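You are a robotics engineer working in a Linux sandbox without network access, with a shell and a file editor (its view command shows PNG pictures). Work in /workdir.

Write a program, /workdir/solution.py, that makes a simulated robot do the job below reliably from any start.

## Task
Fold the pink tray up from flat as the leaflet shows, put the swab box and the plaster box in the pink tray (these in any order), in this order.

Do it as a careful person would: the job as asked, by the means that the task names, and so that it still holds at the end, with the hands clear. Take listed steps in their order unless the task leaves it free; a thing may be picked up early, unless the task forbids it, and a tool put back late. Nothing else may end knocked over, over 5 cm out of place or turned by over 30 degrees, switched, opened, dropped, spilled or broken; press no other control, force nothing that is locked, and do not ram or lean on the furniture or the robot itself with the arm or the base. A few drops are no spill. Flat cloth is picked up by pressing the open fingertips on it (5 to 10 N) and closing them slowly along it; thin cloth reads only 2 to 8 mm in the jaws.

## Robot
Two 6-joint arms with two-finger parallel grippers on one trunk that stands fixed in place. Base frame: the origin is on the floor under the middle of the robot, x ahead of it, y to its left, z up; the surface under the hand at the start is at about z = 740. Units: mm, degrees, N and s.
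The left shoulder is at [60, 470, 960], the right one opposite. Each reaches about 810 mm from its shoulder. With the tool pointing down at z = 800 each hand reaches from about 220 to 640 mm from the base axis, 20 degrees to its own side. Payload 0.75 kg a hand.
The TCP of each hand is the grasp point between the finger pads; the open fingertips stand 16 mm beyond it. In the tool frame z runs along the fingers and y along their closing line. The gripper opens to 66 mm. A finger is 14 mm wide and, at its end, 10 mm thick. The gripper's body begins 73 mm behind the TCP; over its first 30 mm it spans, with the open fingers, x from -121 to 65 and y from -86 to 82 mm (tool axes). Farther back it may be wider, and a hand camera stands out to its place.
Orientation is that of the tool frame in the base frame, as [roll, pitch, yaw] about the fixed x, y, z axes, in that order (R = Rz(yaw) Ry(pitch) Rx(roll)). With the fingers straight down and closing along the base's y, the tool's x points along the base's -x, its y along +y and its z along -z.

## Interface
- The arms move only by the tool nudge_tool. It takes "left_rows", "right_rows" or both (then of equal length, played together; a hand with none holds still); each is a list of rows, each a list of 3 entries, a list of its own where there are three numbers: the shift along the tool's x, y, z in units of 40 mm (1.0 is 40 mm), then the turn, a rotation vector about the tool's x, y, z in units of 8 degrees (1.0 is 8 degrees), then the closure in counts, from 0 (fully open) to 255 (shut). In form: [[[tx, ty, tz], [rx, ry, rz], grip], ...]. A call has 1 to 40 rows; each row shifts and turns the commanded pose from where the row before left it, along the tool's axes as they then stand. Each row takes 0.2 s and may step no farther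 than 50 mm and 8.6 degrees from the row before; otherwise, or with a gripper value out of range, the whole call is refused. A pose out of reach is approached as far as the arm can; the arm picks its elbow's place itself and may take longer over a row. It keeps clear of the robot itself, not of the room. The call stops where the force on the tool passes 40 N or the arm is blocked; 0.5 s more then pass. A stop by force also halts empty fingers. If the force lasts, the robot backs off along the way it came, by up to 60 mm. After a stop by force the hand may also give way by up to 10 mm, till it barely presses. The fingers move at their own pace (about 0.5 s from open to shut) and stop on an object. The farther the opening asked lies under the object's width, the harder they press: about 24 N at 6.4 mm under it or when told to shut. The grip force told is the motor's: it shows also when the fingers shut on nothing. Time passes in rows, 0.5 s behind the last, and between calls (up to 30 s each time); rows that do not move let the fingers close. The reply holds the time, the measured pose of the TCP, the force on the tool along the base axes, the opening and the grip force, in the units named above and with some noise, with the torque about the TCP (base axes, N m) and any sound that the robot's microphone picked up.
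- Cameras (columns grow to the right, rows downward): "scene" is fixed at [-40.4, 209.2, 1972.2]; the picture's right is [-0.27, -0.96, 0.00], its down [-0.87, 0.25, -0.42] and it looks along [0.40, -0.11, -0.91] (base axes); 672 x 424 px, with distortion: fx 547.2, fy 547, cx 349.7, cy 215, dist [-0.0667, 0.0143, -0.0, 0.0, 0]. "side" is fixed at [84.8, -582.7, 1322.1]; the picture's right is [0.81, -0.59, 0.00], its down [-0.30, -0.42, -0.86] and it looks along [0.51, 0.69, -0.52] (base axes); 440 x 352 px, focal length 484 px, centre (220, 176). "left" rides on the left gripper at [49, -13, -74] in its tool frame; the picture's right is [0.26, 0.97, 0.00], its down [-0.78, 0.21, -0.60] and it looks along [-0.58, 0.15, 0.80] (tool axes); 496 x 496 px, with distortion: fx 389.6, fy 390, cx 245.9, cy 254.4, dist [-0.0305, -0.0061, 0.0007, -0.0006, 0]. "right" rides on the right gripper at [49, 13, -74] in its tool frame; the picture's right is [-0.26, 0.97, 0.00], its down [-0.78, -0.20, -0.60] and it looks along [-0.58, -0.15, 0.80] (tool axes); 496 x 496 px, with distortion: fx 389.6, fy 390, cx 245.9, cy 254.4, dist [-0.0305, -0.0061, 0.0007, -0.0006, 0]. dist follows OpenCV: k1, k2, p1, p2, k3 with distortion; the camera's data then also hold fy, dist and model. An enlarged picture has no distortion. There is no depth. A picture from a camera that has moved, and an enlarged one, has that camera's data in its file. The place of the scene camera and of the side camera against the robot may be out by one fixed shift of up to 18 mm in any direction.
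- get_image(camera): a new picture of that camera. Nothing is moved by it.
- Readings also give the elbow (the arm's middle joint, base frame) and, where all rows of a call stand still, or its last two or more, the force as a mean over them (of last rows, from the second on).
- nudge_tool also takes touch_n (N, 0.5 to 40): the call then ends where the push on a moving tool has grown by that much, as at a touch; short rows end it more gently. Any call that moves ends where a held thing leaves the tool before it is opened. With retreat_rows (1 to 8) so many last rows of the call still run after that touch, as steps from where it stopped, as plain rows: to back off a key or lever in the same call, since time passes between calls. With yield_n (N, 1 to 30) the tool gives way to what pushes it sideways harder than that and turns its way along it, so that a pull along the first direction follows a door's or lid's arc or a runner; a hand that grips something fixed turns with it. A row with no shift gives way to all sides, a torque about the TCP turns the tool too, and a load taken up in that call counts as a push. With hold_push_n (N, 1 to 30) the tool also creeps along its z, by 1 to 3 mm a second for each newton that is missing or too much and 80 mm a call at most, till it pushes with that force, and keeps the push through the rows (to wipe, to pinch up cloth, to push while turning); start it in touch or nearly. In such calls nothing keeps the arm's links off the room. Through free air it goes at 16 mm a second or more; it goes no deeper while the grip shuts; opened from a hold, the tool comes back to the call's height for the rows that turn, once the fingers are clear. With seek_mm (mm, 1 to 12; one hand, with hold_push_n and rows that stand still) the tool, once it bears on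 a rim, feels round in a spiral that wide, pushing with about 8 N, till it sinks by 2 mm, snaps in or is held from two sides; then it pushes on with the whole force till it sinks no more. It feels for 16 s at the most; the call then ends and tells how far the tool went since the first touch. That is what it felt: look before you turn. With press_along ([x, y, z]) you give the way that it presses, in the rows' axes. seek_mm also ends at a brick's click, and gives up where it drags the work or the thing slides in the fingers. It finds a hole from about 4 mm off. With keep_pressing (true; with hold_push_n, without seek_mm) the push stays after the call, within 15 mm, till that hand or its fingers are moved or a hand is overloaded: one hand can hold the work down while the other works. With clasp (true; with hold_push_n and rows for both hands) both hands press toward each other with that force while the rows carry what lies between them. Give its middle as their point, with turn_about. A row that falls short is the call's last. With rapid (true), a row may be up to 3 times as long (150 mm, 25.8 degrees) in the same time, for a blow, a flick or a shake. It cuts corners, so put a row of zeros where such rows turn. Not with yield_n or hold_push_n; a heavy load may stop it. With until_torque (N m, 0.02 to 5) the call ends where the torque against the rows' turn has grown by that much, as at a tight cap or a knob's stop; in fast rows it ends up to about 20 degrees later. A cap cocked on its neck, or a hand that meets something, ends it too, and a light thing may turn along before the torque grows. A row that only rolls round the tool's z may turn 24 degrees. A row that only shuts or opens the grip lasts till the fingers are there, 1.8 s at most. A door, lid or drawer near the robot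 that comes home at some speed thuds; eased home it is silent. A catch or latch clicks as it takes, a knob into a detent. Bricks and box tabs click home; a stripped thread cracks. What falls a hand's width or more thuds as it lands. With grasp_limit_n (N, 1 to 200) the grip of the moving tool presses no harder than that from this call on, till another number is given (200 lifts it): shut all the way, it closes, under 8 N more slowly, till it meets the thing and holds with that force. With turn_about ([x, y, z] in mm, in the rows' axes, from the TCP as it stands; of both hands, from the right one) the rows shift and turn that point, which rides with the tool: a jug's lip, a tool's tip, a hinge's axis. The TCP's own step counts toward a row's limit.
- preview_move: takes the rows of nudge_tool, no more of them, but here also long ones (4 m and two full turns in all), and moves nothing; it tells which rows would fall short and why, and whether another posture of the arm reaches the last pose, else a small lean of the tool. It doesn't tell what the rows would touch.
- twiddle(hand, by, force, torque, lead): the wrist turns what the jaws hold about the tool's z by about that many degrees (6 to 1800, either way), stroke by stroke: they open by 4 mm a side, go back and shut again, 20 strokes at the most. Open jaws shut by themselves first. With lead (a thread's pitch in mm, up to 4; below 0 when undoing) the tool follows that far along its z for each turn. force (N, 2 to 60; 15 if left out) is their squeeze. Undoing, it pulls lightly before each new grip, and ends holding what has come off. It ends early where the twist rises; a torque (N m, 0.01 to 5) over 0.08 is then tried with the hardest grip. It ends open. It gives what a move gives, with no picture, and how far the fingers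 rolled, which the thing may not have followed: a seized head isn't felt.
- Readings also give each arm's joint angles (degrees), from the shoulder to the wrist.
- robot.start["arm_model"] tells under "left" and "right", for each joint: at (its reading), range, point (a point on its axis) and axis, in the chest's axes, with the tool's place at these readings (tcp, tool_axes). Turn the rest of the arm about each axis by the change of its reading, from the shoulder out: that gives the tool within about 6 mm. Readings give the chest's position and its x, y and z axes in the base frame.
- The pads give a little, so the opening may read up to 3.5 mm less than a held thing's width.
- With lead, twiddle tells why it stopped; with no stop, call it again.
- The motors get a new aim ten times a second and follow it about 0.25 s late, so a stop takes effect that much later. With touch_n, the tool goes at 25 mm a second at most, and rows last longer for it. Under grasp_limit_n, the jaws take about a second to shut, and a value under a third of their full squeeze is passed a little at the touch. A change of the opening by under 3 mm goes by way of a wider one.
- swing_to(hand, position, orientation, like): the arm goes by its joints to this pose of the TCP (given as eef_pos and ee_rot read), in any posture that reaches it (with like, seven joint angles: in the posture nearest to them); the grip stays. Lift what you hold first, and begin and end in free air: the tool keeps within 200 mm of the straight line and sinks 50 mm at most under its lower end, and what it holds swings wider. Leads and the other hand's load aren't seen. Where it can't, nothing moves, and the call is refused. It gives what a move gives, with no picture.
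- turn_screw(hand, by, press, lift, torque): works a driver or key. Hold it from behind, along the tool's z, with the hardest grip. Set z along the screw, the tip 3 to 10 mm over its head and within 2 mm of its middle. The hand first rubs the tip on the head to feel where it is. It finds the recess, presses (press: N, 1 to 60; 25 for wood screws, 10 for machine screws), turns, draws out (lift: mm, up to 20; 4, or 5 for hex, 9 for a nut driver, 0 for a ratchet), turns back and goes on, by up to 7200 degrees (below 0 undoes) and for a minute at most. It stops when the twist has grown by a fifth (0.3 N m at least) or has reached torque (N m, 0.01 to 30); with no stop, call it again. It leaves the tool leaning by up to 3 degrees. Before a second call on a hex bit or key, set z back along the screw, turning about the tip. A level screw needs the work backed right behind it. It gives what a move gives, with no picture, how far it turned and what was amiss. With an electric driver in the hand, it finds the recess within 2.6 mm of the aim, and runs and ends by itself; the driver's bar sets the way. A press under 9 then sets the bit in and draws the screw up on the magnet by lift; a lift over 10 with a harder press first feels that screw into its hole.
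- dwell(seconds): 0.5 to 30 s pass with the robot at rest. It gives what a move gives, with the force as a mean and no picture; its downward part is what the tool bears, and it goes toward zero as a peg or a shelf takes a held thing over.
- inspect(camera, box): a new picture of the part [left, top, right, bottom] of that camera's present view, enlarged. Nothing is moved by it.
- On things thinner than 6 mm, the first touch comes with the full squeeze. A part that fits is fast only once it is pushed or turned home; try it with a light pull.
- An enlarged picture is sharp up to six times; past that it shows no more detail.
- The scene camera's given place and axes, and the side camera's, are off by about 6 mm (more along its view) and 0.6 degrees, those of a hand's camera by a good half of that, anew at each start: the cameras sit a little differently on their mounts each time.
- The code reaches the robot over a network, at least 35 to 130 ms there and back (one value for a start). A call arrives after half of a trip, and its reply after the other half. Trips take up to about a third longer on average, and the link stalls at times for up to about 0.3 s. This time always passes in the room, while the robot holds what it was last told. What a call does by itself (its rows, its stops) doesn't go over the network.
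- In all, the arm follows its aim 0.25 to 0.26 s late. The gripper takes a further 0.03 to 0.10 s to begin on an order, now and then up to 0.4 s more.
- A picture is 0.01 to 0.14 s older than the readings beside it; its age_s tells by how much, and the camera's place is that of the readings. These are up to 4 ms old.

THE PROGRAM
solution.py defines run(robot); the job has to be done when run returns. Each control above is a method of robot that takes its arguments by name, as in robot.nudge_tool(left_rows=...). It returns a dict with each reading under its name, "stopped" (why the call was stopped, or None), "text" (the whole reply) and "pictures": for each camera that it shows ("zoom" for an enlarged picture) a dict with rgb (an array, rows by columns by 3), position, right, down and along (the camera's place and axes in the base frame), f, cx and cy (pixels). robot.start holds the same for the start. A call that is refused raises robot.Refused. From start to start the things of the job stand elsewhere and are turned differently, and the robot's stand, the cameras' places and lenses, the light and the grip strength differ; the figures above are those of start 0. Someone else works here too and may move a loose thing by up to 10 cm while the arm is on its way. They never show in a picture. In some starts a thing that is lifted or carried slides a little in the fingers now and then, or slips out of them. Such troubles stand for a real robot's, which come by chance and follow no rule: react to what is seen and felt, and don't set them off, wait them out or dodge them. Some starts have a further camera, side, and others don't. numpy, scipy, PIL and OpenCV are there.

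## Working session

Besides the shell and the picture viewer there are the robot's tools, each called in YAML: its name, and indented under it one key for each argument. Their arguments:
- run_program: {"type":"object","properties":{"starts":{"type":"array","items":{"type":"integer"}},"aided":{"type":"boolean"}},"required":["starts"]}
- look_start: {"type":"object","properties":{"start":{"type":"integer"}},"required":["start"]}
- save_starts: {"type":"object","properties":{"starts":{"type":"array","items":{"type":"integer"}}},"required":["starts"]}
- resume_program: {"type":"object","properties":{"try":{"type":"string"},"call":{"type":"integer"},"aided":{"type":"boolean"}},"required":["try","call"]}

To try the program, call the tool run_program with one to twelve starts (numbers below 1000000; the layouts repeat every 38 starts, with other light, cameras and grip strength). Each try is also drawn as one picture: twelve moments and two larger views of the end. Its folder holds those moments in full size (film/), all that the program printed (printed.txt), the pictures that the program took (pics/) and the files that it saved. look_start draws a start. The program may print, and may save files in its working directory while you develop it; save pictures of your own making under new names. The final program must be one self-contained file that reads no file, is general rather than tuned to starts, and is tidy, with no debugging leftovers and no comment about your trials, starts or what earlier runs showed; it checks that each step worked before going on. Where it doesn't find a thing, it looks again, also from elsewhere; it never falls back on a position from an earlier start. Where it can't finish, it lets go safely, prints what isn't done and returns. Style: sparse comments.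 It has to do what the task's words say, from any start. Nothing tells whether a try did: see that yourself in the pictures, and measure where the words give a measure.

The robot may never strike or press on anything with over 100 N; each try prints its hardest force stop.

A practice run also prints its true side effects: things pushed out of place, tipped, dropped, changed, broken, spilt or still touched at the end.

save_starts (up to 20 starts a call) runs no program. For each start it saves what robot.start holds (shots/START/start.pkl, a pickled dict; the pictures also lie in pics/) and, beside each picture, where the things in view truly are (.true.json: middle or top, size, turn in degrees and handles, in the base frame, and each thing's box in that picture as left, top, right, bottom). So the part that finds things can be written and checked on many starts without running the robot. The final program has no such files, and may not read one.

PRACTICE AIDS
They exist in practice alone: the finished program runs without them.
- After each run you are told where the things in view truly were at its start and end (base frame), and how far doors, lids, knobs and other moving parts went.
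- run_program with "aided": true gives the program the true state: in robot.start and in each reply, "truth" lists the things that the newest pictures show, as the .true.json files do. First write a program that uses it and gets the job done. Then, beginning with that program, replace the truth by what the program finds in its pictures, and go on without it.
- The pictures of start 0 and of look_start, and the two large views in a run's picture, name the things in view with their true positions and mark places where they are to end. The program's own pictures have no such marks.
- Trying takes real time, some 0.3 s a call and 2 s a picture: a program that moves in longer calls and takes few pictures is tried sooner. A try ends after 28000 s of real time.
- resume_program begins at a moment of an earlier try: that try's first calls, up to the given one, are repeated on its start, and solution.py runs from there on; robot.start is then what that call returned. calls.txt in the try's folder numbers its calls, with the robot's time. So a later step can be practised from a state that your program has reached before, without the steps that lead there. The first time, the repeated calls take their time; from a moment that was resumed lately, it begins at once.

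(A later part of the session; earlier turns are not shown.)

```bash
cd /workdir; cat src/a_core.py
```

```text
"""Folds the pink tray from its flat blank and packs the two boxes into it."""
import itertools

import cv2
import numpy as np
from scipy import ndimage
from scipy.spatial.transform import Rotation

TABLE = 740.
X, Y, Z = np.eye(3)
TCP, TIP = 0 * Z, 16 * Z
SIGNS = (-1, 1)


class Trouble(Exception):
    """A step cannot go on."""


class OutOfReach(Trouble):
    pass


def turn(degrees):
    return Rotation.from_rotvec(np.radians(degrees)).as_matrix()


def turn_of(matrix):
    return np.degrees(Rotation.from_matrix(matrix).as_rotvec())


def sin(degrees):
    return np.sin(np.radians(degrees))


def cos(degrees):
    return np.cos(np.radians(degrees))


def about_y(a):
    return np.array([[cos(a), 0, sin(a)], [0, 1, 0], [-sin(a), 0, cos(a)]])


def about_z(a):
    return np.array([[cos(a), -sin(a), 0], [sin(a), cos(a), 0], [0, 0, 1]])


def unit(vector):
    return vector / np.linalg.norm(vector)


class Frame:
    """A place on the table with axes u and v. Side -1 mirrors u, so that one stroke serves both arms."""

    def __init__(self, pose, side=1):
        self.pose, self.side = np.array(pose[:3], float), side
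        self.origin = np.array([pose[0], pose[1], TABLE])
        self.axes = about_z(pose[2]) * [side, 1, 1]

    def __call__(self, *point):
        return self.world(np.array(point, float))

    def world(self, points):
        return self.origin + points @ self.axes.T

    def local(self, points):
        return (points - self.origin) @ self.axes

    def tool(self, heading, lean_u=0, lean_v=0):
        """Fingers down, camera side toward heading, wrist leaning by so many degrees."""
        return self.axes @ turn([-lean_v, lean_u, 0]) @ about_z(heading) * [1, -self.side, -1]


def corner(tool, toward=-Z):
    """The corner or edge of the shut fingertips that lies farthest toward a direction."""
    return TIP + np.clip(toward @ tool * 30, -1, 1) * [6.5, 8.5, 0]


# ---------------------------------------------------------------- arms

UPPER_ARM, FOREARM, HAND = np.array([59.5, 0, 300]), 300., 199.8
LOWEST = np.array([-170, -100, 16, -150, 6, -171])
HIGHEST = np.array([170, 67, 172, 150, 122, 171])
GIVE = np.array([.34, .16, .16, .9, .29, 1.8])
PLAY = np.array([.08, .85, .2, .2, .25, .2])
DRAG = np.array([.07, .16, .2, .08, .12, .05])


def chain(q):
    """Joint places and axes, TCP and tool axes, all from the shoulder."""
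    waist = about_z(q[0])
    upper = waist @ about_y(q[1])
    fore = upper @ about_y(q[2])
    rolled = fore @ about_z(q[3])
    tool = rolled @ about_y(q[4]) @ about_z(q[5])
    elbow = upper @ UPPER_ARM
    wrist = elbow + FOREARM * fore[:, 2]
    places = np.array([0 * Z, 0 * Z, elbow, elbow, wrist, wrist])
    axes = np.array([Z, waist[:, 1], waist[:, 1], fore[:, 2], rolled[:, 1], tool[:, 2]])
    return places, axes, wrist + HAND * tool[:, 2], tool


def joints_for(tcp, tool):
    wrist = tcp - HAND * tool[:, 2]
    upper = np.linalg.norm(UPPER_ARM)
    bend = (wrist @ wrist - upper ** 2 - FOREARM ** 2) / (2 * upper * FOREARM)
    bend = np.degrees(np.arccos(np.clip(bend, -1, 1)))
    waist, slope, inner, crank = np.degrees(np.arctan2(
        [wrist[1], np.hypot(*wrist[:2]), FOREARM * sin(bend), UPPER_ARM[0]],
        [wrist[0], wrist[2], upper + FOREARM * cos(bend), UPPER_ARM[2]]))
    m = (about_z(waist) @ about_y(slope - inner + bend)).T @ tool
    hand = np.arctan2([m[1, 2], np.hypot(m[0, 2], m[1, 2]), m[2, 1]], [m[0, 2], m[2, 2], -m[2, 0]])
    return np.r_[waist, slope - inner - crank, bend + crank, np.degrees(hand)]


def torques(q, force, torque=np.zeros(3)):
    places, axes, tcp, _ = chain(q)
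    return np.cross(axes, tcp - places) @ force / 1000 + axes @ torque


def weight_torques(q):
    places, axes, _, tool = chain(q)
    masses = ((8, places[2] / 2, 1), (7.5, (places[2] + places[4]) / 2, 2), (10, places[4] + 110 * tool[:, 2], 4))
    arms = sum(n * (np.arange(6) <= last)[:, None] * (middle - places) for n, middle, last in masses)
    return (axes * np.cross(arms, -Z)).sum(1) / 1000


class Arm:
    """Plans in true coordinates and offsets joint errors, play and softness in its commands."""

    def __init__(self, name, reply):
        self.name = name
        self.side = -1 if name == 'left' else 1
        self.shoulder = np.array(reply['chest position']) + [60, -470 * self.side, 0]
        self.gaze = np.array(reply['pictures'][name]['along'])
        self.errors = np.zeros(21)
        self.play, self.slack, self.plan = PLAY.copy(), np.zeros(6), []
        self.read(reply)
        self.gaze = self.gaze @ self.read_pose[1]
        self.command = self.sent = self.aim = self.q
        self.bend = np.zeros(6)
        self.opening, self.push = self.told = self.width, np.zeros(3)

    def read(self, reply):
        get = lambda key: np.array(reply[f'{self.name}_{key}'], float)
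        self.read_pose = get('eef_pos'), Rotation.from_euler('xyz', get('ee_rot'), degrees=True).as_matrix()
        self.q = joints_for(self.read_pose[0] - self.shoulder, self.read_pose[1])
        self.force, self.torque, self.width = get('contact_force'), get('ft_torque'), float(get('width'))

    def pose(self, q=None, errors=None):
        q = self.q if q is None else q
        e = self.errors if errors is None else errors
        tcp, tool = chain(q + e[:6] + e[6:12] * weight_torques(q))[2:]
        return self.shoulder + e[12:15] + tcp, tool

    def point(self, at=TIP, q=None):
        tcp, tool = self.pose(q)
        return tcp + tool @ at

    def solve(self, point, tool, at=TIP, give=22):
        """Joint angles; where the arm is too short the wrist leans up to give degrees toward the shoulder."""
        e = self.errors
        axis = unit(np.cross(point - self.shoulder, Z))
        for lean in np.arange(0, give + .1, .25):
            leaning = turn(lean * axis) @ tool
            q = joints_for(point - leaning @ at - self.shoulder - e[12:15], leaning)
            q = q - e[:6] - e[6:12] * weight_torques(q)
            if q[1] < HIGHEST[1] - 2 and q[2] > LOWEST[2] + 5:
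                break
        return q

    def reaches(self, q, margin=0):
        return bool((q > LOWEST + margin).all() and (q < HIGHEST - margin).all())

    def add(self, q, opening=None, push=None):
        if not self.reaches(q):
            raise OutOfReach(f'the {self.name} hand cannot reach its work')
        self.aim = q
        self.opening = self.opening if opening is None else opening
        self.push = self.push if push is None else np.array(push, float)
        self.plan.append((q, self.opening, self.push))

    def line(self, point=None, tool=None, at=TIP, opening=None, push=None, step=20, rows=1):
        start, before, opened, pushed = self.point(at, self.aim), self.pose(self.aim)[1], self.opening, self.push
        shift = 0 * start if point is None else point - start
        spin = 0 * start if tool is None else turn_of(before.T @ tool)
        more = 0 * start if push is None else push - pushed
        rows = int(np.ceil(max(rows, np.linalg.norm(shift) / step, np.linalg.norm(spin) / 5, np.linalg.norm(more) / 4)))
        for k in np.arange(1, rows + 1) / rows:
            self.add(self.solve(start + k * shift, before @ turn(k * spin), at),
                     None if opening is None else opened + k * (opening - opened), pushed + k * more)

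    def swing(self, point, tool, at=TIP, opening=None):
        """A quick straight move through free air; the hand turns the way its joints allow."""
        start, first, last = self.point(at, self.aim), self.aim, self.solve(point, tool, at)
        change = np.abs(last - first)
        rows = int(np.ceil(max(1, np.linalg.norm(point - start) / 28, change[:3].max() / 4, change.max() / 6)))
        for k in np.arange(1, rows + 1) / rows:
            between = self.pose(first + k * (last - first))[1]
            self.add(self.solve(start + k * (point - start), between, at), opening, 0 * Z)

    def rise(self, height, step=15):
        point = self.point(q=self.aim)
        if self.push.any():
            point = self.point()
            self.line(point, push=self.push * Z, rows=2)
            self.line(point + Z, push=0 * Z, rows=3)
        if point[2] < TABLE + height:
            self.line(np.r_[point[:2], TABLE + height], step=step)

    def wait(self, rows):
        for _ in range(rows):
            self.add(self.aim)

    def row(self, q, opening, push):
        bend = GIVE * torques(q, push)
        loading = (bend - self.bend) * (np.abs(bend) > np.abs(self.bend))
        self.slack = np.clip(self.slack + (q - self.sent + loading) / (.3 if push.any() else .12), -1, 1)
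        self.sent, self.bend, self.told = q, bend, (opening, push)
        command = q + bend + (self.play + DRAG) * self.slack
        place, axes = chain(self.command)[2:]
        while True:
            tcp, tool = chain(command)[2:]
            shift, spin = (tcp - place) @ axes / 40, turn_of(axes.T @ tool) / 8
            if np.linalg.norm(shift) < 1.2 and np.linalg.norm(spin) < 1.05:
                break
            command = command + .1 * (self.command - command)
        self.command = command
        return [shift.tolist(), spin.tolist(), int(np.clip(round(255 * (1 - opening / 66)), 0, 255))]

    def forget(self):
        """Drops what is planned but not yet sent."""
        self.plan = []
        self.aim, self.opening, self.push = self.sent, *self.told

    def learn(self, cut_short):
        if cut_short:
            self.command = self.sent = self.q
            self.slack, self.bend, self.told = np.zeros(6), np.zeros(6), (self.told[0], np.zeros(3))
            self.forget()
        if cut_short or self.push.any():
            return
        bent = GIVE * torques(self.q, self.force, self.torque)
        miss = (self.q - bent - self.command + self.play * self.slack) / (1 + (bent / .4) ** 2)
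        self.command = self.command + .3 * miss
        self.play = np.clip(self.play - .1 * miss * self.slack, 0, 1.5)


class Body:
    def __init__(self, robot):
        self.robot, self.clicks = robot, 0
        self.arms = Arm('left', robot.start), Arm('right', robot.start)

    def on(self, side):
        return self.arms[int(side > 0)]

    def call(self, control, **arguments):
        try:
            reply = getattr(self.robot, control)(**arguments)
        except self.robot.Refused as refusal:
            raise Trouble(f'{control} was refused ({refusal})')
        self.clicks += sum(line.count('click') for line in reply['text'].splitlines() if line.startswith('heard'))
        return reply

    def move(self, harmless=None):
        """Plays both arms' plans together; a stop is trouble unless it is of the harmless kind."""
        busy = [arm for arm in self.arms if arm.plan]
        length = max((len(arm.plan) for arm in busy), default=0)
        plans = {arm: arm.plan + arm.plan[-1:] * (length - len(arm.plan)) for arm in busy}
        for arm in busy:
            arm.plan = []
        for first in range(0, length, 40):
            rows = {f'{arm.name}_rows': [arm.row(*step) for step in plans[arm][first:first + 40]] for arm in busy}
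            reply = self.call('nudge_tool', **rows)
            cut_short = reply['stopped'] or ('out of reach' in reply['text'] and 'out of reach')
            for arm in self.arms:
                arm.read(reply)
                if reply['stopped'] or arm in busy:
                    arm.learn(cut_short)
            if cut_short and harmless and harmless in cut_short:
                return False
            if cut_short:
                raise Trouble(f'a move was cut short ({cut_short})')
        return True
```

```bash
cd /workdir; cat src/b_see.py
```

```text
# ---------------------------------------------------------------- shapes

CARD, WALL = 1.6, 47.2
HALF_LENGTH, HALF_WIDTH, EAR_HINGE, INSIDE = 90.8, 61., 88.4, 85.
PANELS = np.array([46.9, 4.8, 46.3])
EAR = np.array([(0, 2.5), (0, 45.6), (32.6, 43.6), (57.5, 30), (57.5, 6.3), (53.6, 2.5)])
FLAP = [np.array(half + [(r, -v) for r, v in half[::-1]]) for half in (
    [(0, 62.5), (46.9, 62.5)], [(0, 60), (4.8, 59)],
    [(0, 59), (46.3, 55.7), (46.3, 44), (48.3, 42.5), (48.3, 22.5), (46.3, 21)])]
QUARTER = np.array([(0, 108.2), (89, 108.2), (89, 106.6), (121, 104.6), (145.9, 91), (145.9, 67.3), (142, 63.5),
                    (138.7, 63.5), (138.7, 59), (188.8, 55.7), (188.8, 44.5), (190.8, 42.5), (190.8, 22.5),
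                    (188.8, 20.5), (188.8, 0)])
SLOT = np.array([(84.8, 19.7), (84.8, 45.4), (88.5, 45.4), (88.5, 19.7), (84.8, 19.7)])
OUTLINE = np.concatenate([np.stack([loop[:-1], loop[1:]], 1) for u in SIGNS for v in SIGNS
                          for loop in ((QUARTER * [u, v])[::u * v], (SLOT * [u, v])[::u * v])])
SQUARE = np.array([(1, 1, 0), (1, -1, 0), (-1, -1, 0), (-1, 1, 0)])

# A tray is x, y, yaw and its hinges; ends are -1 (front) and 1 (back), sides -1 (left) and 1 (right).
WALLS = {-1: 3, 1: 4}
EARS = {(-1, -1): 5, (-1, 1): 6, (1, -1): 7, (1, 1): 8}
FLAPS = {-1: [9, 10, 11], 1: [12, 13, 14]}
LEAST = np.r_[[-np.inf] * 3, 0, 0, [-50] * 4, np.zeros(6)]
FLAP_STATES = [(a, 2 * a, 0) for a in range(0, 22, 2)] + [
    (30, 50, 5), (30, 70, 30), (50, 55, 10), (50, 80, 45), (70, 60, 15), (70, 90, 45), (85, 95, 55), (88, 55, 123),
    (50, 40, 65), (30, 130, 30), (90, 88, 92)]

# A box is x, y, yaw and its size as it lies.
BOXES = ('swab box', 'plaster box')
SIZES = [(54, 86, 36), (36, 86, 54), (36, 54, 86)]
ON_RIM = (54, 86, 72)


def tray_shape(tray):
    """The card's faces and the cut edges that may face up."""
    faces, cuts = [SQUARE * [HALF_LENGTH, HALF_WIDTH, 0]], []
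    for end in SIGNS:
        a, foot = tray[WALLS[end]], end * HALF_WIDTH * Y
        up, inward = np.array([0, end * cos(a), sin(a)]), np.array([0, -end * sin(a), cos(a)])
        faces.append(foot + np.array([(-89, 0), (-89, WALL), (89, WALL), (89, 0)]) @ [X, up])
        cuts.append(faces[-1][1:3])
        for side in SIGNS:
            b = tray[EARS[end, side]]
            faces.append(foot + side * EAR_HINGE * X + EAR @ [side * cos(b) * X + sin(b) * inward, up])
            if tray[FLAPS[side]].sum() < 140:
                cuts.append(faces[-1][1:4])
    for side in SIGNS:
        foot = side * HALF_LENGTH * X
        for outline, length, a in zip(FLAP, PANELS, np.cumsum(tray[FLAPS[side]])):
            way = np.array([side * cos(a), 0, sin(a)])
            faces.append(foot + outline @ [way, Y])
            foot = foot + length * way
    frame = Frame(tray)
    return [[frame.world(points + CARD / 2 * Z) for points in part] for part in (faces, cuts)]


def box_shape(box):
    low = Frame(box).world(SQUARE * box[3:] / 2)
    top = low + box[5] * Z
    return [top] + [np.array([low[i - 1], low[i], top[i], top[i - 1]]) for i in range(4)], []


def footprint(box, margin=0):
    grid = np.array(list(itertools.product(np.linspace(-1, 1, 5), np.linspace(-1, 1, 7), [0])))
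    return Frame(box).world(grid * (box[3:] / 2 + margin))


def flap_edge(angles):
    """How far the free edge of a side flap lies out from its foot, and how high."""
    return PANELS @ cos(np.cumsum(angles)), PANELS @ sin(np.cumsum(angles))


# ---------------------------------------------------------------- pictures

WOOD = np.array([.22, -.39], np.float32)
TINTS = {'wood': (0, 0), 'tray': (.11, .43), 'swab box': (-.53, .12), 'plaster box': (.19, -.22),
         'grey': (-.22, .39), 'yellow': (-.08, -.6)}
CELL = 4
MAP = np.stack(np.meshgrid(np.arange(180., 720, CELL), np.arange(-480., 481, CELL), [TABLE], indexing='ij'), 3)[:, :, 0]


def blur(image, sigma):
    return cv2.GaussianBlur(image.astype(np.float32), (0, 0), sigma)


def distance_to(mask):
    return cv2.distanceTransform(np.uint8(mask == 0), cv2.DIST_L2, 3)


class View:
    """A picture, its camera, and how much each pixel looks like each thing (-1 to 1)."""

    def __init__(self, picture, shift=0):
        f, rgb = picture['f'], picture['rgb']
        self.lens = np.array([[f, 0, picture['cx']], [0, picture.get('fy', f), picture['cy']], [0, 0, 1.]])
        if 'dist' in picture:
            rgb = cv2.undistort(rgb, self.lens, np.array(picture['dist'], float))
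        self.place = np.array(picture['position'], float) + shift
        self.axes = Rotation.from_matrix(np.stack([picture[k] for k in ('right', 'down', 'along')], 1)).as_matrix()
        self.scale = f * abs(self.axes[2, 2]) / (self.place[2] - TABLE)
        self.image = blur(rgb, .8) + 3
        tint, light = np.log(self.image[..., ::2] / self.image[..., 1:2]), self.image.mean(2)
        wood, bright = WOOD, 80
        for _ in range(4):
            near = (np.linalg.norm(tint[::4, ::4] - wood, axis=2) < .2) & (light[::4, ::4] > 35)
            if near.sum() > 200:
                wood, bright = np.median(tint[::4, ::4][near], 0), np.median(light[::4, ::4][near])
        tint, light = tint - wood, light / bright
        far = np.array([np.hypot(tint[..., 0] - red, tint[..., 1] - blue) for red, blue in TINTS.values()])
        sure = np.clip(light * 6 - 1.8, 0, 1)
        self.like = {name: sure * np.clip(10 * (np.delete(far, i, 0).min(0) - far[i]), -1, 1)
                     for i, name in enumerate(TINTS)}
        white = (tint[..., 1] > .12) & (tint[..., 0] < -.04) & (light > 1.1)
        gap = cv2.getStructuringElement(cv2.MORPH_ELLIPSE, (2 * int(1.5 + 3 * self.scale) + 1,) * 2)
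        for name in BOXES:
            colour = blur(self.like[name], 2 * self.scale) > .6
            self.like[name][white & (distance_to(colour) < 26 * self.scale)] = .4
            self.like[name] = cv2.morphologyEx(self.like[name], cv2.MORPH_CLOSE, gap)
            self.like['tray'][self.like[name] > .35] = 0
        self.strange = (far[0] > .25) | (light < .35)
        grey = rgb.mean(2)
        self.rough = np.minimum(blur(np.abs(blur(grey, .6) - blur(grey, 1.6)), 1.2) / bright / .06, 1)

    def pixels(self, points):
        seen = (points - self.place) @ self.axes @ self.lens.T
        return seen[..., :2] / np.maximum(seen[..., 2:], 1)

    def sample(self, image, points):
        return ndimage.map_coordinates(image, np.moveaxis(self.pixels(points), -1, 0)[::-1], order=0)

    def on_card(self, pixels):
        rays = np.c_[pixels, np.ones(len(pixels))] @ np.linalg.inv(self.lens).T @ self.axes.T
        return self.place + rays * (TABLE + CARD - self.place[2]) / np.minimum(rays[:, 2:], -1e-3)

    def masks(self, shape):
        faces, cuts = ([np.round(self.pixels(points).clip(-9e3, 9e3) * 16).astype(np.int32) for points in part]
                       for part in shape)
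        inside, edges = np.zeros((2, *self.rough.shape), np.uint8)
        for face in faces:
            cv2.fillPoly(inside, [face], 1, shift=4)
        cv2.polylines(edges, cuts, False, 1, shift=4)
        return inside, edges

    def score(self, name, shape):
        inside, edges = self.masks(shape)
        return sum(cv2.mean(image, mask)[0] * cv2.countNonZero(mask) * weight
                   for image, mask, weight in ((self.like[name], inside, 1), (self.rough, edges, 6)))

    def match(self, name, shape):
        """Near 1 where the thing's colour fills a shape and ends with it."""
        away, like = distance_to(self.masks(shape)[0]) / self.scale, self.like[name]
        inside, around = like[away == 0], like[(away > 4) & (away < 20)]
        return (inside.sum() - 2 * (around > .6).sum()) / max(np.abs(inside).sum(), .3 * inside.size, 99)

    def peaks(self, name, height, width):
        """Where on the table a thing's colour lies thickest, best first."""
        heap = blur(self.sample(self.like[name], MAP + height * Z).clip(0), width / CELL)
        for _ in range(3):
            spot = MAP[np.unravel_index(heap.argmax(), heap.shape)]
            heap[np.linalg.norm(MAP - spot, axis=2) < 4 * width] = 0
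            yield spot[:2]

    def rim(self):
        """Pixels where card meets wood, and the outward direction at each."""
        card = ndimage.binary_opening(self.like['tray'] > 0, iterations=2)
        loops = cv2.findContours(np.uint8(card), cv2.RETR_LIST, cv2.CHAIN_APPROX_NONE)[0]
        spots = np.concatenate([np.zeros((0, 2), int)] + [loop[::3, 0] for loop in loops if len(loop) > 25])
        spots = spots[((spots > 6) & (spots < np.array(card.shape[::-1]) - 7)).all(1)]
        out = -np.stack(np.gradient(blur(card, 2))[::-1], 2)[spots[:, 1], spots[:, 0]]
        out /= np.linalg.norm(out, axis=1, keepdims=True) + 1e-9
        steps = np.arange(-6, 6.1, .5)
        across = np.moveaxis(spots[:, None] + steps[:, None] * out[:, None], 2, 0)[::-1]
        wood = ndimage.map_coordinates(np.float32(~self.strange), across, order=0)[:, 16:].mean(1) > .45
        fall = np.maximum(-np.diff(ndimage.map_coordinates(self.image[..., 2], across, order=1)), 0)
        fall = fall ** 2 * (np.abs(np.arange(24) - 3 - fall[:, 3:-5].argmax(1)[:, None]) <= 3)
        offset = fall @ (steps[:-1] + .25) / (fall.sum(1) + 1e-9)
        return (spots + offset[:, None] * out)[wood], out[wood]


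class HandView(View):
    def __init__(self, picture, arm):
        super().__init__(picture)
        tcp, tool = arm.read_pose
        self.arm, self.q, self.mount = arm, arm.q, ((self.place - tcp) @ tool, tool.T @ self.axes)
        self.aim(arm.errors)

    def aim(self, errors):
        tcp, tool = self.arm.pose(self.q, errors)
        self.place, self.axes = tcp + tool @ (self.mount[0] + errors[15:18]), tool @ self.mount[1] @ turn(errors[18:])
        return self


def climb(score, guess, reach, scans=()):
    """The best state near a guess; scans give whole ranges to try as well."""
    best = np.array(guess, float)
    top = score(best)

    def attempt(index, values):
        nonlocal best, top
        for value in values:
            trial = best.copy()
            trial[index] = value
            worth = score(trial)
            if worth > top:
                best, top = trial, worth

    for shrink in 1, .7, .5, .3, .2, .12, .06:
        for index, values in scans if shrink > .4 else ():
            attempt(index, values)
        for index in np.flatnonzero(reach):
            attempt(index, best[index] + np.array([-1, -.4, .4, 1]) * reach[index] * shrink)
    return best


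def fit_box(view, name, box, sizes=()):
    turns = [np.r_[yaw, size] for size in sizes or [box[3:]] for yaw in box[2] + np.arange(-84, 90, 12)]
    return climb(lambda box: view.score(name, box_shape(box)), box, [12, 12, 8, 0, 0, 0], [([2, 3, 4, 5], turns)])


# An arm's errors: joint offsets, sag of the joints, shift of its foot, shift and turn of its camera.
DOUBT = np.r_[[1.5] * 6, 1e-3, .12, .2, .5, .5, 1e-3, 15, 15, 4, 3, 3, 3, .4, .4, .4]


def fit_errors(arm, sights, touches):
    """The errors that bring a hand's views of the flat blank onto its outline, or None."""
    along = OUTLINE[:, 1] - OUTLINE[:, 0]
    lengths = np.linalg.norm(along, axis=1)
    along /= lengths[:, None]
    normals = along @ [[0, 1], [-1, 0]]
    rims = [view.rim() for view, _ in sights]

    def overlap(errors):
        return sum(view.aim(errors).score('tray', tray_shape(tray)) for view, tray in sights)

    def spots(errors, step=0):
        return np.concatenate([Frame(tray).local(view.aim(errors).on_card(pixels + step * out))[:, :2]
                               for (view, tray), (pixels, out) in zip(sights, rims)])

    def misses(errors):
        heights = [tcp[2] + tool[2] @ corner(tool) - TABLE - CARD for tcp, tool in (arm.pose(q, errors) for q in touches)]
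        return np.r_[((spots(errors) - OUTLINE[nearest, 0]) * normals[nearest]).sum(1) / pixel, heights]

    errors = arm.errors
    if sum(len(pixels) for pixels, _ in rims) < 100:
        return None
    if not errors.any():
        errors = climb(overlap, errors, np.r_[np.zeros(5), 3, np.zeros(6), 20, 20, np.zeros(7)])
    for width in 30, 20, 14, 10, 7, 5, 3, 2, 1.5, 1, 1, 1:
        seen = spots(errors)
        out = spots(errors, 1) - seen
        size = np.linalg.norm(out, axis=1) + 1e-9
        gaps = seen[:, None] - OUTLINE[:, 0]
        gaps -= np.clip((gaps * along).sum(2), 0, lengths)[..., None] * along
        gaps = np.linalg.norm(gaps, axis=2) + 200 * (out @ normals.T < .3 * size[:, None])
        nearest = gaps.argmin(1)
        pixel = np.maximum((out * normals[nearest]).sum(1), .3 * size)
        gaps, miss = gaps.min(1) / pixel, misses(errors)
        slopes = np.stack([(misses(errors + step) - miss) * 1e3 for step in np.diag(DOUBT) * 1e-3], 1)
        trusted = slopes.T * np.r_[1 / (1 + (gaps / width) ** 2) ** 2 / (12 * width ** 2), [2] * len(touches)]
        errors = errors - DOUBT * np.linalg.solve(trusted @ slopes + np.eye(len(DOUBT)), trusted @ miss + errors / DOUBT)
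    return errors if (gaps < 2).mean() > .35 and np.abs(errors / DOUBT).max() < 6 else None


# ---------------------------------------------------------------- looking

LEVEL = (0, 0, -90)
HAND_BODY = np.array([(x, y, -78) for x in range(-130, 81, 15) for y in range(-90, 91, 15) if min(abs(x), abs(y)) < 36])
CALIBRATION = ((0, -5, 0, 70, -30, 150), (-45, 10, -10, 70, -20, 120), (-90, 25, 0, 90, -20, 130),
               (-135, 15, 15, 60, -50, 130), (-180, 25, 0, 60, -40, 110), (-175, 5, -10, 70, 20, 120),
               (-265, 5, -5, 110, 30, 120))


class Eyes:
    """Keeps the places of the tray and the boxes, in the scene camera's frame, and matches the arms to it."""

    def __init__(self, body):
        self.body, self.shift = body, np.zeros(3)
        self.tray, self.locked, self.boxes, self.fallen = np.zeros(15), [], {}, set()
        self.sights, self.touches = ({arm: [] for arm in body.arms} for _ in range(2))

    def aside(self, arm):
        level = Frame(LEVEL, arm.side)
        spot = level(400, 285, 170)
        if np.linalg.norm(arm.point(q=arm.aim) - spot) > 40:
            arm.rise(110)
            arm.swing(spot, level.tool(-90, 4))

    def park(self):
        for arm in self.body.arms:
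            self.aside(arm)
        self.body.move()

    def scene(self):
        self.whole = View(self.body.call('get_image', camera='scene')['pictures']['scene'], self.shift)
        return self.whole

    def zoom(self, points):
        spots, size = self.whole.pixels(points), self.whole.rough.shape[::-1]
        low = np.clip(spots.min(0) - 8, 0, np.subtract(size, 40))
        box = np.r_[low, np.clip(spots.max(0) + 8, low + 40, size)].astype(int).tolist()
        return View(self.body.call('inspect', camera='scene', box=box)['pictures']['zoom'], self.shift)

    def glance(self, arm):
        return HandView(self.body.call('get_image', camera=arm.name)['pictures'][arm.name], arm)

    def from_hand(self, arm, point, tool):
        for _ in range(20):
            if arm.reaches(arm.solve(point, tool, give=12), 2):
                break
            point = point + 15 * unit((arm.shoulder - point) * [1, 1, 0])
        arm.swing(point, tool, opening=66)
        arm.wait(1)
        self.body.move()
        return self.glance(arm)

    def peek(self, arm, target, tool, distance=185):
        """A slanting view of a place."""
        arm.rise(110)
        return self.from_hand(arm, np.maximum(target - distance * tool @ arm.gaze, [300, -999, TABLE + 125]), tool)

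    def overviews(self):
        yield self.scene()
        for u, arm in itertools.product((60, 230), self.body.arms):
            level = Frame(LEVEL, arm.side)
            view = self.peek(arm, level(u, 500, 0), level.tool(-75), 280)
            self.park()
            yield view

    def zoom_tray(self):
        ends = np.concatenate([SQUARE * [205, 70, 0], SQUARE * [150, 115, 0], SQUARE * [190, 100, 0] + 50 * Z])
        return self.zoom(Frame(self.tray).world(ends))

    def fit_tray(self, scans=(), slant=None):
        view = self.zoom_tray()
        axes = slant and slant.axes

        def score(state):
            if (state[:15] < LEAST).any():
                return -np.inf
            shape = tray_shape(state)
            if not slant:
                return view.score('tray', shape)
            slant.axes = axes @ turn([*state[15:], 0])
            return view.score('tray', shape) + slant.score('tray', shape)

        # A hinge that lies flat is freed only by the scan after a stroke on it.
        reach = np.r_[6, 6, 2, 6 * (self.tray[3:] != 0), [.4 * bool(slant)] * 2]
        reach[self.locked] = 0
        for index, _ in scans:
            reach[index] = 6
        self.tray = climb(score, np.r_[self.tray, 0, 0], reach, scans)[:15]
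        return view.match('tray', tray_shape(self.tray)) > .65

    def find_tray(self):
        for view in self.overviews():
            self.tray[:3] = *next(view.peaks('tray', 0, 60)), -90
            self.tray = climb(lambda tray: view.score('tray', tray_shape(tray)), self.tray,
                              np.r_[40, 40, 20, np.zeros(12)], [(2, np.arange(-174, 0, 8))])
            if self.fit_tray():
                return
        raise Trouble('the tray cannot be made out')

    def follow_tray(self, scans=(), slant=None):
        self.park()
        if not self.fit_tray(scans, slant):
            self.find_tray()
            self.fit_tray(scans, slant)

    def flap_in_hand(self, arm, angles):
        """The tray, with the flap that this hand is folding, as the hand's own camera sees it."""
        view, tray, reach = self.glance(arm), self.tray.copy(), np.r_[2, 2, np.zeros(13)]
        tray[FLAPS[arm.side]], reach[FLAPS[arm.side]] = angles, (8, 8, 0)
        return climb(lambda tray: view.score('tray', tray_shape(tray)), tray, reach)

    def gauge(self):
        """The blank's known size tells how far off the scene camera really is."""
        view = self.zoom_tray()
        place, ray = view.place, unit(Frame(self.tray).origin - view.place)

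        def score(state):
            view.place = place + state[15] * ray
            return view.score('tray', tray_shape(state))

        state = climb(score, np.r_[self.tray, 0], np.r_[3, 3, 1, np.zeros(12), 20])
        self.tray, self.shift = state[:15], self.shift + state[15] * ray

    def within(self, points, margin=0):
        return (np.abs(Frame(self.tray).local(points)[:, :2]) - margin < [HALF_LENGTH, HALF_WIDTH]).all(1)

    def survey(self):
        """Finds the boxes, and marks in the scene picture whatever else stands about."""
        missing = list(BOXES)
        for view in self.overviews():
            for name in list(missing):
                sizes = SIZES if name in self.fallen else SIZES[:1]
                fits = [fit_box(view, name, np.r_[spot, 0, sizes[0]]) for spot in view.peaks(name, 30, 18)]
                box = max(fits, key=lambda box: view.match(name, box_shape(box)))
                near = self.zoom(Frame(box).world(SQUARE * 80 + 20 * Z)) if view is self.whole else view
                box = fit_box(near, name, box, sizes)
                if name in self.fallen and 0 < self.within(footprint(box, -8)).mean() < 1:
                    box = fit_box(near, name, np.r_[box[:3], ON_RIM])
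                if near.match(name, box_shape(box)) > .45:
                    self.boxes[name] = box
                    missing.remove(name)
            if not missing:
                break
        else:
            raise Trouble(f'the {missing[0]} cannot be found')
        known = sum(self.whole.masks(shape)[0] for shape in (tray_shape(self.tray), *map(box_shape, self.boxes.values())))
        others = self.whole.strange & (distance_to(known) > 7 * self.whole.scale)
        not_leaflet = np.maximum(self.whole.like['grey'], self.whole.like['tray']) <= 0
        self.clutter, self.things = (np.uint8(ndimage.binary_opening(mask, np.ones((size, size))))
                                     for mask, size in ((others, 2), (others & not_leaflet, 3)))

    def cluttered(self, points):
        return self.whole.sample(self.clutter, points) > 0

    def risk(self, point, tool):
        """Grows with how much of the gripper's body, where it is low, seems to stand over other things."""
        body = point + (HAND_BODY - TIP) @ tool.T
        return 4 * int(self.whole.sample(self.things, body[body[:, 2] < TABLE + 150]).sum())

    def calibrate(self, arm, closely):
        before = self.tray.copy()
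        tray, level = Frame(before, arm.side), Frame(LEVEL, arm.side)
        if closely:
            views = [self.from_hand(arm, tray(*stance[3:]), tray.tool(*stance[:3])) for stance in CALIBRATION]
        else:
            views = [self.peek(arm, tray(100, 0, 0), level.tool(*stance), 160)
                     for stance in ((-20, 0, 0), (-90, 15, -5), (-170, 15, 0))]
        self.follow_tray()
        if np.abs(self.tray - before).max() > 3:
            return False
        sights = self.sights[arm] + [(view, (before + self.tray) / 2) for view in views]
        errors = fit_errors(arm, sights, self.touches[arm])
        if errors is not None:
            arm.errors, self.sights[arm] = errors, sights
        return errors is not None
```

```bash
cd /workdir; sed -n 1,330p src/c_work.py
```

```text
# ---------------------------------------------------------------- strokes

BENCH_X, GRIP_DEPTH, CARRY = 382, 17, 72

# Outer wall, top and inner wall of a flap as it rolls over, the finger's reach along it and the jaws' slack.
ROLL = np.array([(33, 50, 11, 32, 60), (58, 50, 10, 32, 60), (80, 50, 10, 32, 60), (88, 58, 10, 32, 60),
                 (89, 80, 11, 32, 30), (89, 97, 16, 32, 12), (89, 103, 30, 33, 4), (90, 102, 45, 40, 1),
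                 (89, 100, 56, 49, 0)], float)


def slope(angle):
    return np.array([cos(angle), 0, sin(angle)])


class Hands:
    def __init__(self, body, eyes):
        self.body, self.eyes, self.move = body, eyes, body.move

    def other(self, arm):
        return self.body.on(-arm.side)

    def let_go(self):
        for _ in range(4):
            try:
                for arm in self.body.arms:
                    arm.forget()
                    if arm.opening > 0 and arm.point()[2] < TABLE + 90:
                        arm.line(opening=66)
                        arm.wait(3)
                    arm.rise(90, 8)
                self.move()
                return self.eyes.park()
            except Trouble as trouble:
                print(f'Backing off: {trouble}')
        raise Trouble('the hands do not come free')

    def press(self, arms, force, height):
        for _ in range(6):
            for arm in arms:
                at = corner(arm.pose(arm.aim)[1])
                arm.line(np.r_[arm.point(at, arm.aim)[:2], arm.point(at)[2] - .5], at=at, push=-force * Z, rows=4, step=3)
            self.move()
            if min(arm.point()[2] for arm in arms) < TABLE + height - 20:
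                break
            if all(arm.force[2] > .6 * force and abs(arm.point()[2] - arm.point(q=arm.aim)[2]) < 2 for arm in arms):
                return
        raise Trouble('the fingers do not feel what they should press on')

    def slide(self, arms, start, goal, force):
        """Moves what the fingertips press on from one pose to another."""
        at = {arm: corner(arm.pose(arm.aim)[1]) for arm in arms}
        spot = {arm: Frame(start).local(arm.point(at[arm])) for arm in arms}
        load, lag = dict.fromkeys(arms, force), dict.fromkeys(arms, 0 * Z)
        steps = int(max(np.linalg.norm(Frame(goal)(*p) - Frame(start)(*p)) for p in spot.values()) / 6) + 1
        last, jolts = Frame(start), 0
        for k in np.r_[.2, .5, 1:steps + 1, steps, steps]:
            frame = Frame(start[:3] + (goal[:3] - start[:3]) * k / steps)
            for arm in arms:
                way, behind = ((f(*spot[arm]) - arm.point(at[arm])) * [1, 1, 0] for f in (frame, last))
                lag[arm] = np.clip(lag[arm] + .4 * behind, -5, 5)
                load[arm] += np.clip(.5 * (1.2 * force - arm.force[2]), -5, 3)
                push = -load[arm] * Z + min(k + .5, 1.5) * .35 * force * way / (np.linalg.norm(way) + 1)
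                arm.line(frame(*spot[arm]) + lag[arm], at=at[arm], push=push, rows=2)
            if not self.move('force' if jolts < 2 else None):
                jolts, load, lag = jolts + 1, dict.fromkeys(arms, force), dict.fromkeys(arms, 0 * Z)
            last = frame

    def drag(self, goal):
        tray, arms = self.eyes.tray, self.body.arms
        span = 52 if tray[3:].max() > 45 else 95
        for arm in arms:
            frame, tool = Frame(tray, arm.side), Frame(LEVEL, arm.side).tool(-90, 20, -8)
            arm.swing(frame(span, 0, 85), tool, corner(tool), 0)
            arm.line(frame(span, 0, 8), at=corner(tool), step=10)
        self.move()
        self.press(arms, 10, CARD)
        first = [arm.q for arm in arms]
        self.slide(arms, tray, goal, 7.5)
        for arm, q in zip(arms, first):
            self.eyes.touches[arm] += [q, arm.q]
        tray[:3] = goal

    def hold(self, arm, u, v, force, *stance):
        """Pins the tray's floor; gives the tray's frame as the other arm will meet it."""
        tray = Frame(self.eyes.tray, arm.side)
        tool = tray.tool(*stance)
        at = corner(tool)
        arm.swing(tray(u, v, 85), tool, at, 0)
        arm.line(tray(u, v, 12), at=at, step=12)
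        arm.line(tray(u, v, CARD), at=at, step=3)
        arm.wait(1)
        arm.line(push=-force * Z, rows=5)
        self.move()
        if arm.point(at)[2] > TABLE + 12:
            raise Trouble('the holding finger does not reach the floor')
        return Frame(tray.pose + 2.7 * unit((tray.origin - arm.shoulder) * [1, 1, 0]), -arm.side)

    def lift_edge(self, arm, edge, tool, at, start, end, preload, aside=0, brace=4):
        """Presses the shut fingers against a cut edge and carries it up; edge(angle) is its point and direction."""
        point, way = edge(start)
        out, height = unit(way * [1, 1, 0]), point[2] - TABLE
        below = min(height + 1.5, 16) * Z
        arm.swing(np.r_[point[:2], TABLE + 80] + 9 * out, tool(start), at, 0)
        self.move()
        arm.line(point - below + 9 * out + 11 * Z, at=at, step=12)
        arm.line(point - below + 6.5 * out, at=at, step=3)
        arm.wait(1)
        self.move()
        if height < 12:
            below = (point - arm.point(at)) * Z
        arm.line(point - below, at=at, step=2, push=aside - preload * way)
        arm.wait(1)
        self.other(arm).line(push=self.other(arm).push + brace * out - .7 * aside, rows=3)
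        self.move()
        for a in np.r_[start + np.arange(1, 14, 1.4), np.arange(start + 15, end, 3), end]:
            point, way = edge(a)
            arm.line(point - below, tool(a), at, push=(aside - preload * way) * np.clip((80 - a) / 45, 0, 1))
            if start < 28 and len(arm.plan) == 14:
                self.move()
        arm.wait(1)
        self.move()

    @staticmethod
    def wall_edge(tray, end, u):
        def edge(a, radius=WALL):
            way = np.array([0, end * cos(a), sin(a)])
            return tray.world([u, end * HALF_WIDTH, CARD / 2] + radius * way), tray.axes @ way
        return edge

    def lift_wall(self, arm, end, preload):
        holder = self.other(arm)
        tray = self.hold(holder, 16, 3, 19, -105, 35, -10) if end > 0 else self.hold(holder, 8, 15, 19, -60, 41, 15)
        edge = self.wall_edge(tray, end, 16 if end > 0 else 12)

        def tool(a):
            return tray.tool(-180, np.interp(a, [30, 80], [20 if end > 0 else 12, 24]), -3 * end)

        at = corner(tool(0), -edge(0)[1] - Z)
        self.lift_edge(arm, edge, tool, at, self.eyes.tray[WALLS[end]], 72, preload, -2 * tray.axes[:, 0], 6.5)
        for a, radius in (62, 54), (48, 58), (35, 62):
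            arm.line(edge(a, radius)[0], at=at, push=0 * Z, step=9)
        arm.rise(75)
        self.move()

    def fold_wall(self, arm, end, over):
        """Bends a raised wall far past upright, so that it springs back to upright."""
        tray, start = self.hold(self.other(arm), 38, -35 * end, 13, -180, 24), self.eyes.tray[WALLS[end]]
        edge, tool = self.wall_edge(tray, end, 32), tray.tool(-180, 16, -3 * end)
        at = corner(tool, -edge(0)[1] - Z)
        self.lift_edge(arm, edge, lambda a: tool, at, start, max(start + 18, 90), 2 * (start < 50))
        for a in np.linspace(95, over, 11):
            arm.line(edge(a, 33)[0] + .8 * edge(a - 90)[1], tray.tool(-174, 16, end * (a - 110) / 6), at,
                     push=np.clip((a - 100) / 6, 0, 9) * edge(a + 90)[1])
        arm.wait(1)
        self.move()
        for a in np.linspace(over, 75, 7):
            arm.line(edge(a, 33 + (over - a) / 4)[0], at=at, push=np.clip((a - 130) / 6, 0, 9) * edge(a + 90)[1])
        arm.rise(75)
        self.move()

    def fold_ear(self, arm, end, over):
        tray, start = self.hold(self.other(arm), 48, -38 * end, 16, -180, 26), self.eyes.tray[EARS[end, arm.side]]

        def stance(a, height, gap=0):
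            way = np.array([-sin(a), -end * cos(a), 0])
            tool = tray.tool(-90, 4 - 16 * way[0], np.clip(-15 * way[1], -11, 6 if end > 0 else 15))
            point = [EAR_HINGE + 42 * cos(a), end * (HALF_WIDTH - 42 * sin(a)), height] - (gap + .8) * way
            return tray.world(point), tool, corner(tool, .035 * tray.axes @ way)

        arm.swing(*stance(start, 85, 19), opening=0)
        arm.line(*stance(start, 60, 19), step=9)
        arm.line(*stance(start, 14, 16), step=6)
        self.move()
        for a in np.linspace(start, over, int((over - start) / 7) + 2):
            arm.line(*stance(a, np.interp(a, [0, 40, 90, 165], [14, 17, 17, 8])), step=5)
            if len(arm.plan) > 13:
                self.move()
        arm.wait(1)
        self.move()
        for a in np.linspace(over, 60, 9):
            arm.line(*stance(a, 9))
        arm.rise(75)
        self.move()

    def straighten(self, arm):
        tray = self.hold(self.other(arm), 45, 0, 18, -180, 22)
        for end in 1, -1:
            tool = tray.tool(-90, 18, 4 * end)
            at = corner(tool, -end * tray.axes[:, 1]) * [1, 0, 1]
            clear = end * (HALF_WIDTH + WALL * cos(self.eyes.tray[WALLS[end]]) + 18)
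            arm.swing(tray(45, clear, 75), tool, at, 0)
            arm.line(tray(45, clear, 34), at=at, step=7)
            arm.line(tray(45, 56 * end, 34), at=at, step=4)
            arm.wait(1)
            self.move()
            arm.line(tray(45, 83 * end, 34), at=at, step=7)
            arm.rise(75)
            self.move()

    def lift_flap(self, arm, preload):
        tray, rest = self.hold(self.other(arm), -5, 0, 15, -180, 24), self.eyes.tray[FLAPS[arm.side]].cumsum()

        def edge(a):
            bent = rest + [np.interp(a, [0, 30, 75], [0, 17, 27]), np.interp(a, [0, 30, 75], [0, 24, 66]), a]
            return tray(92.3 + PANELS @ cos(bent), 0, CARD / 2 + PANELS @ sin(bent)), tray.axes @ slope(bent[2])

        out, tool = tray.axes[:, 0], tray.tool(90, -4)
        at = corner(tool, -out) * [0, 1, 1]
        self.lift_edge(arm, edge, lambda a: tool, at, 0, 75 - rest[2], preload)
        arm.line(edge(58 - rest[2])[0] + 14 * out, at=at, push=0 * Z, step=5)
        arm.rise(85)
        self.move()

    def roll_flap(self, arm):
        """One finger rolls a lifted flap over the ears and down into the tray."""
        tray = self.hold(self.other(arm), 40, 0, 15, -180, 24)
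        far, high = flap_edge(self.eyes.tray[FLAPS[arm.side]])
        foot, lead = np.array([HALF_LENGTH, 0, CARD / 2]), np.sign(-tray.axes[:, 0] @ tray.tool(90)[:, 1]) * Y

        def reach(point, lean, opening, thickness=8.5, heading=90, **pace):
            at = TIP + lead * (opening / 2 + thickness)
            arm.line(tray.world(point), tray.tool(heading, lean), at, opening, **pace)

        low = max(high - 12, 8)
        arm.swing(tray(HALF_LENGTH + far + 14, 0, 85), tray.tool(72, 12), TIP + 8.5 * lead, 0)
        self.move()
        reach([HALF_LENGTH + far + 14, 0, low], 12, 0, heading=72, step=7)
        reach([HALF_LENGTH + far - 4, 0, low], 12, 0, heading=72, step=4)
        self.move()
        radius, first = np.hypot(far, high), np.degrees(np.arctan2(high, far))
        for k in np.linspace(0, 1, 12)[1:]:
            lean, edge = 12 - 14 * k, (radius + k * (min(radius, 83) - radius)) * slope(first + 4 + k * (58 - first))
            reach(HALF_LENGTH * X + edge - (12 - k) * slope(90 - lean), lean, 66 * np.clip(1.5 * k - .5, 0, 1),
                  heading=72 + 18 * k)
        self.move()
        path = ROLL.copy()
        for stage in range(1, len(path)):
            for outer, top, inner, along, slack in np.linspace(path[stage - 1], path[stage], 5)[1:]:
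                way = outer + top + inner
                lean = np.interp(way, [90, 130], [-2, min(10, 90 - outer)])
                apex, past = foot + PANELS[0] * slope(outer), way > 180 - lean
                point = apex + PANELS[1] * slope(outer + top) + (along - 8.5 * past) * slope(way) + .8 * slope(way - 90)
                reach(point, lean, np.clip((apex - point) @ slope(-lean) + .8 + slack, 6, 66), 8.5 * (not past))
            self.move('left the tool')
            if stage == 1:
                # The finger sticks where it has met the card; the rest of the path has to suit that place.
                seen = self.eyes.flap_in_hand(arm, (55, 56, 11))
                outer = seen[FLAPS[arm.side][0]]
                finger = Frame(seen, arm.side).local(arm.point(TIP + lead * (arm.width / 2 + 8.5)))
                along = np.linalg.norm((finger - foot - PANELS[0] * slope(outer) - PANELS[1] * slope(outer + 56))[::2])
                path[2:-1, 3] += np.clip(along - 31, -10, 4)
        self.pinch_flap(arm, tray)

    def pinch_flap(self, arm, tray):
        """Pinches a rolled flap's two walls together and strokes them down till the tabs click."""
        clicks = self.body.clicks

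        def then(rest, *point, **line):
            arm.line(*point, **line)
            arm.wait(rest)
            self.move('left the tool')

        for force in 12, 17, 20:
            arm.line(tray(EAR_HINGE, 0, 12), tray.tool(90), opening=min(arm.opening, 10), rows=6)
            then(3, opening=0)
            if arm.width > 7.5:
                then(2, tray(EAR_HINGE, 0, 13), push=8 * Z, rows=4)
            then(1, arm.point(), push=0 * Z, rows=2)
            arm.line(arm.point() - 2 * Z, push=-force * Z, rows=4)
            then(4, opening=4)
            arm.line(arm.point(), push=0 * Z, rows=3)
            then(2, opening=10)
            if self.body.clicks >= clicks + 2:
                break
        then(2, arm.point(q=arm.aim) - 8 * tray.axes[:, 0] + 8 * Z, opening=66, rows=3)
        arm.rise(85)
        self.move()

    def open_flap(self, arm):
        """Rolls a flap that has stayed half closed out flat again."""
        tray = self.hold(self.other(arm), 62, 0, 16, -180, 28)
        far, high = flap_edge(self.eyes.tray[FLAPS[arm.side]])
        tool, u = tray.tool(90, 2), HALF_LENGTH + far - 14
        at = corner(tool, tray.axes[:, 0]) * [0, 1, 1]
        arm.swing(tray(u, 0, 95), tool, at, 0)
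        arm.line(tray(u, 0, max(high - 16, 10)), at=at, step=6)
        self.move()
        for spot in (u + 20, min(high - 12, 50)), (125, 43), (150, 30), (165, 18), (174, CARD):
            if spot[0] > u + 15:
                arm.line(tray(spot[0], 0, spot[1]), at=at, step=4)
        arm.line(push=-10 * Z, rows=3)
        arm.wait(2)
        self.move()
        arm.rise(85)
        self.move()

    def seat_tabs(self, arm, u, v, force):
        tray = Frame(self.eyes.tray, arm.side)
        arm.swing(tray(u, v, 80), tray.tool(-90, 2), opening=0)
        arm.line(tray(u, v, 51), step=6)
        self.move()
        self.press([arm], force, 48)
        arm.wait(2)
        self.move()
        arm.rise(75)
        self.move()

    def hover(self, arm, name, point, tool):
        """Looks at a box from just above it and gives its pose as this hand sees it."""
        arm.swing(point + 110 * Z - 30 * tool[:, 2], tool, opening=66)
        view, box = self.eyes.from_hand(arm, point - 45 * tool[:, 2] + 15 * Z, tool), self.eyes.boxes[name]
        seen = fit_box(view, name, box)
        if view.match(name, box_shape(seen)) < .4 or np.abs(seen - box).max() > 14:
            raise Trouble(f'the {name} is not where it was')
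        return seen

    def slide_box(self, name, arm, tool, goal):
        box = self.eyes.boxes[name]
        seen = self.hover(arm, name, Frame(box)(0, 0, box[5]), tool)
        top = Frame(seen)(0, 0, box[5]) - 8 * unit(Frame(goal).origin - Frame(box).origin)
        arm.line(top + 25 * Z, at=corner(tool), opening=0, rows=4)
        arm.line(top + 5 * Z, at=corner(tool), step=6)
        self.move()
        self.press([arm], 7, box[5])
        self.slide([arm], box, goal, 7)

    def grasp_poses(self, box, way, lean, slot):
        box_frame, tray, height = Frame(box), Frame(self.eyes.tray), box[5] - GRIP_DEPTH
        return ((box_frame(0, 0, height), box_frame.tool(90 * way, 0, lean * way)),
                (tray(slot, 0, height + CARD), tray.tool(-90, 0, -lean)))
```

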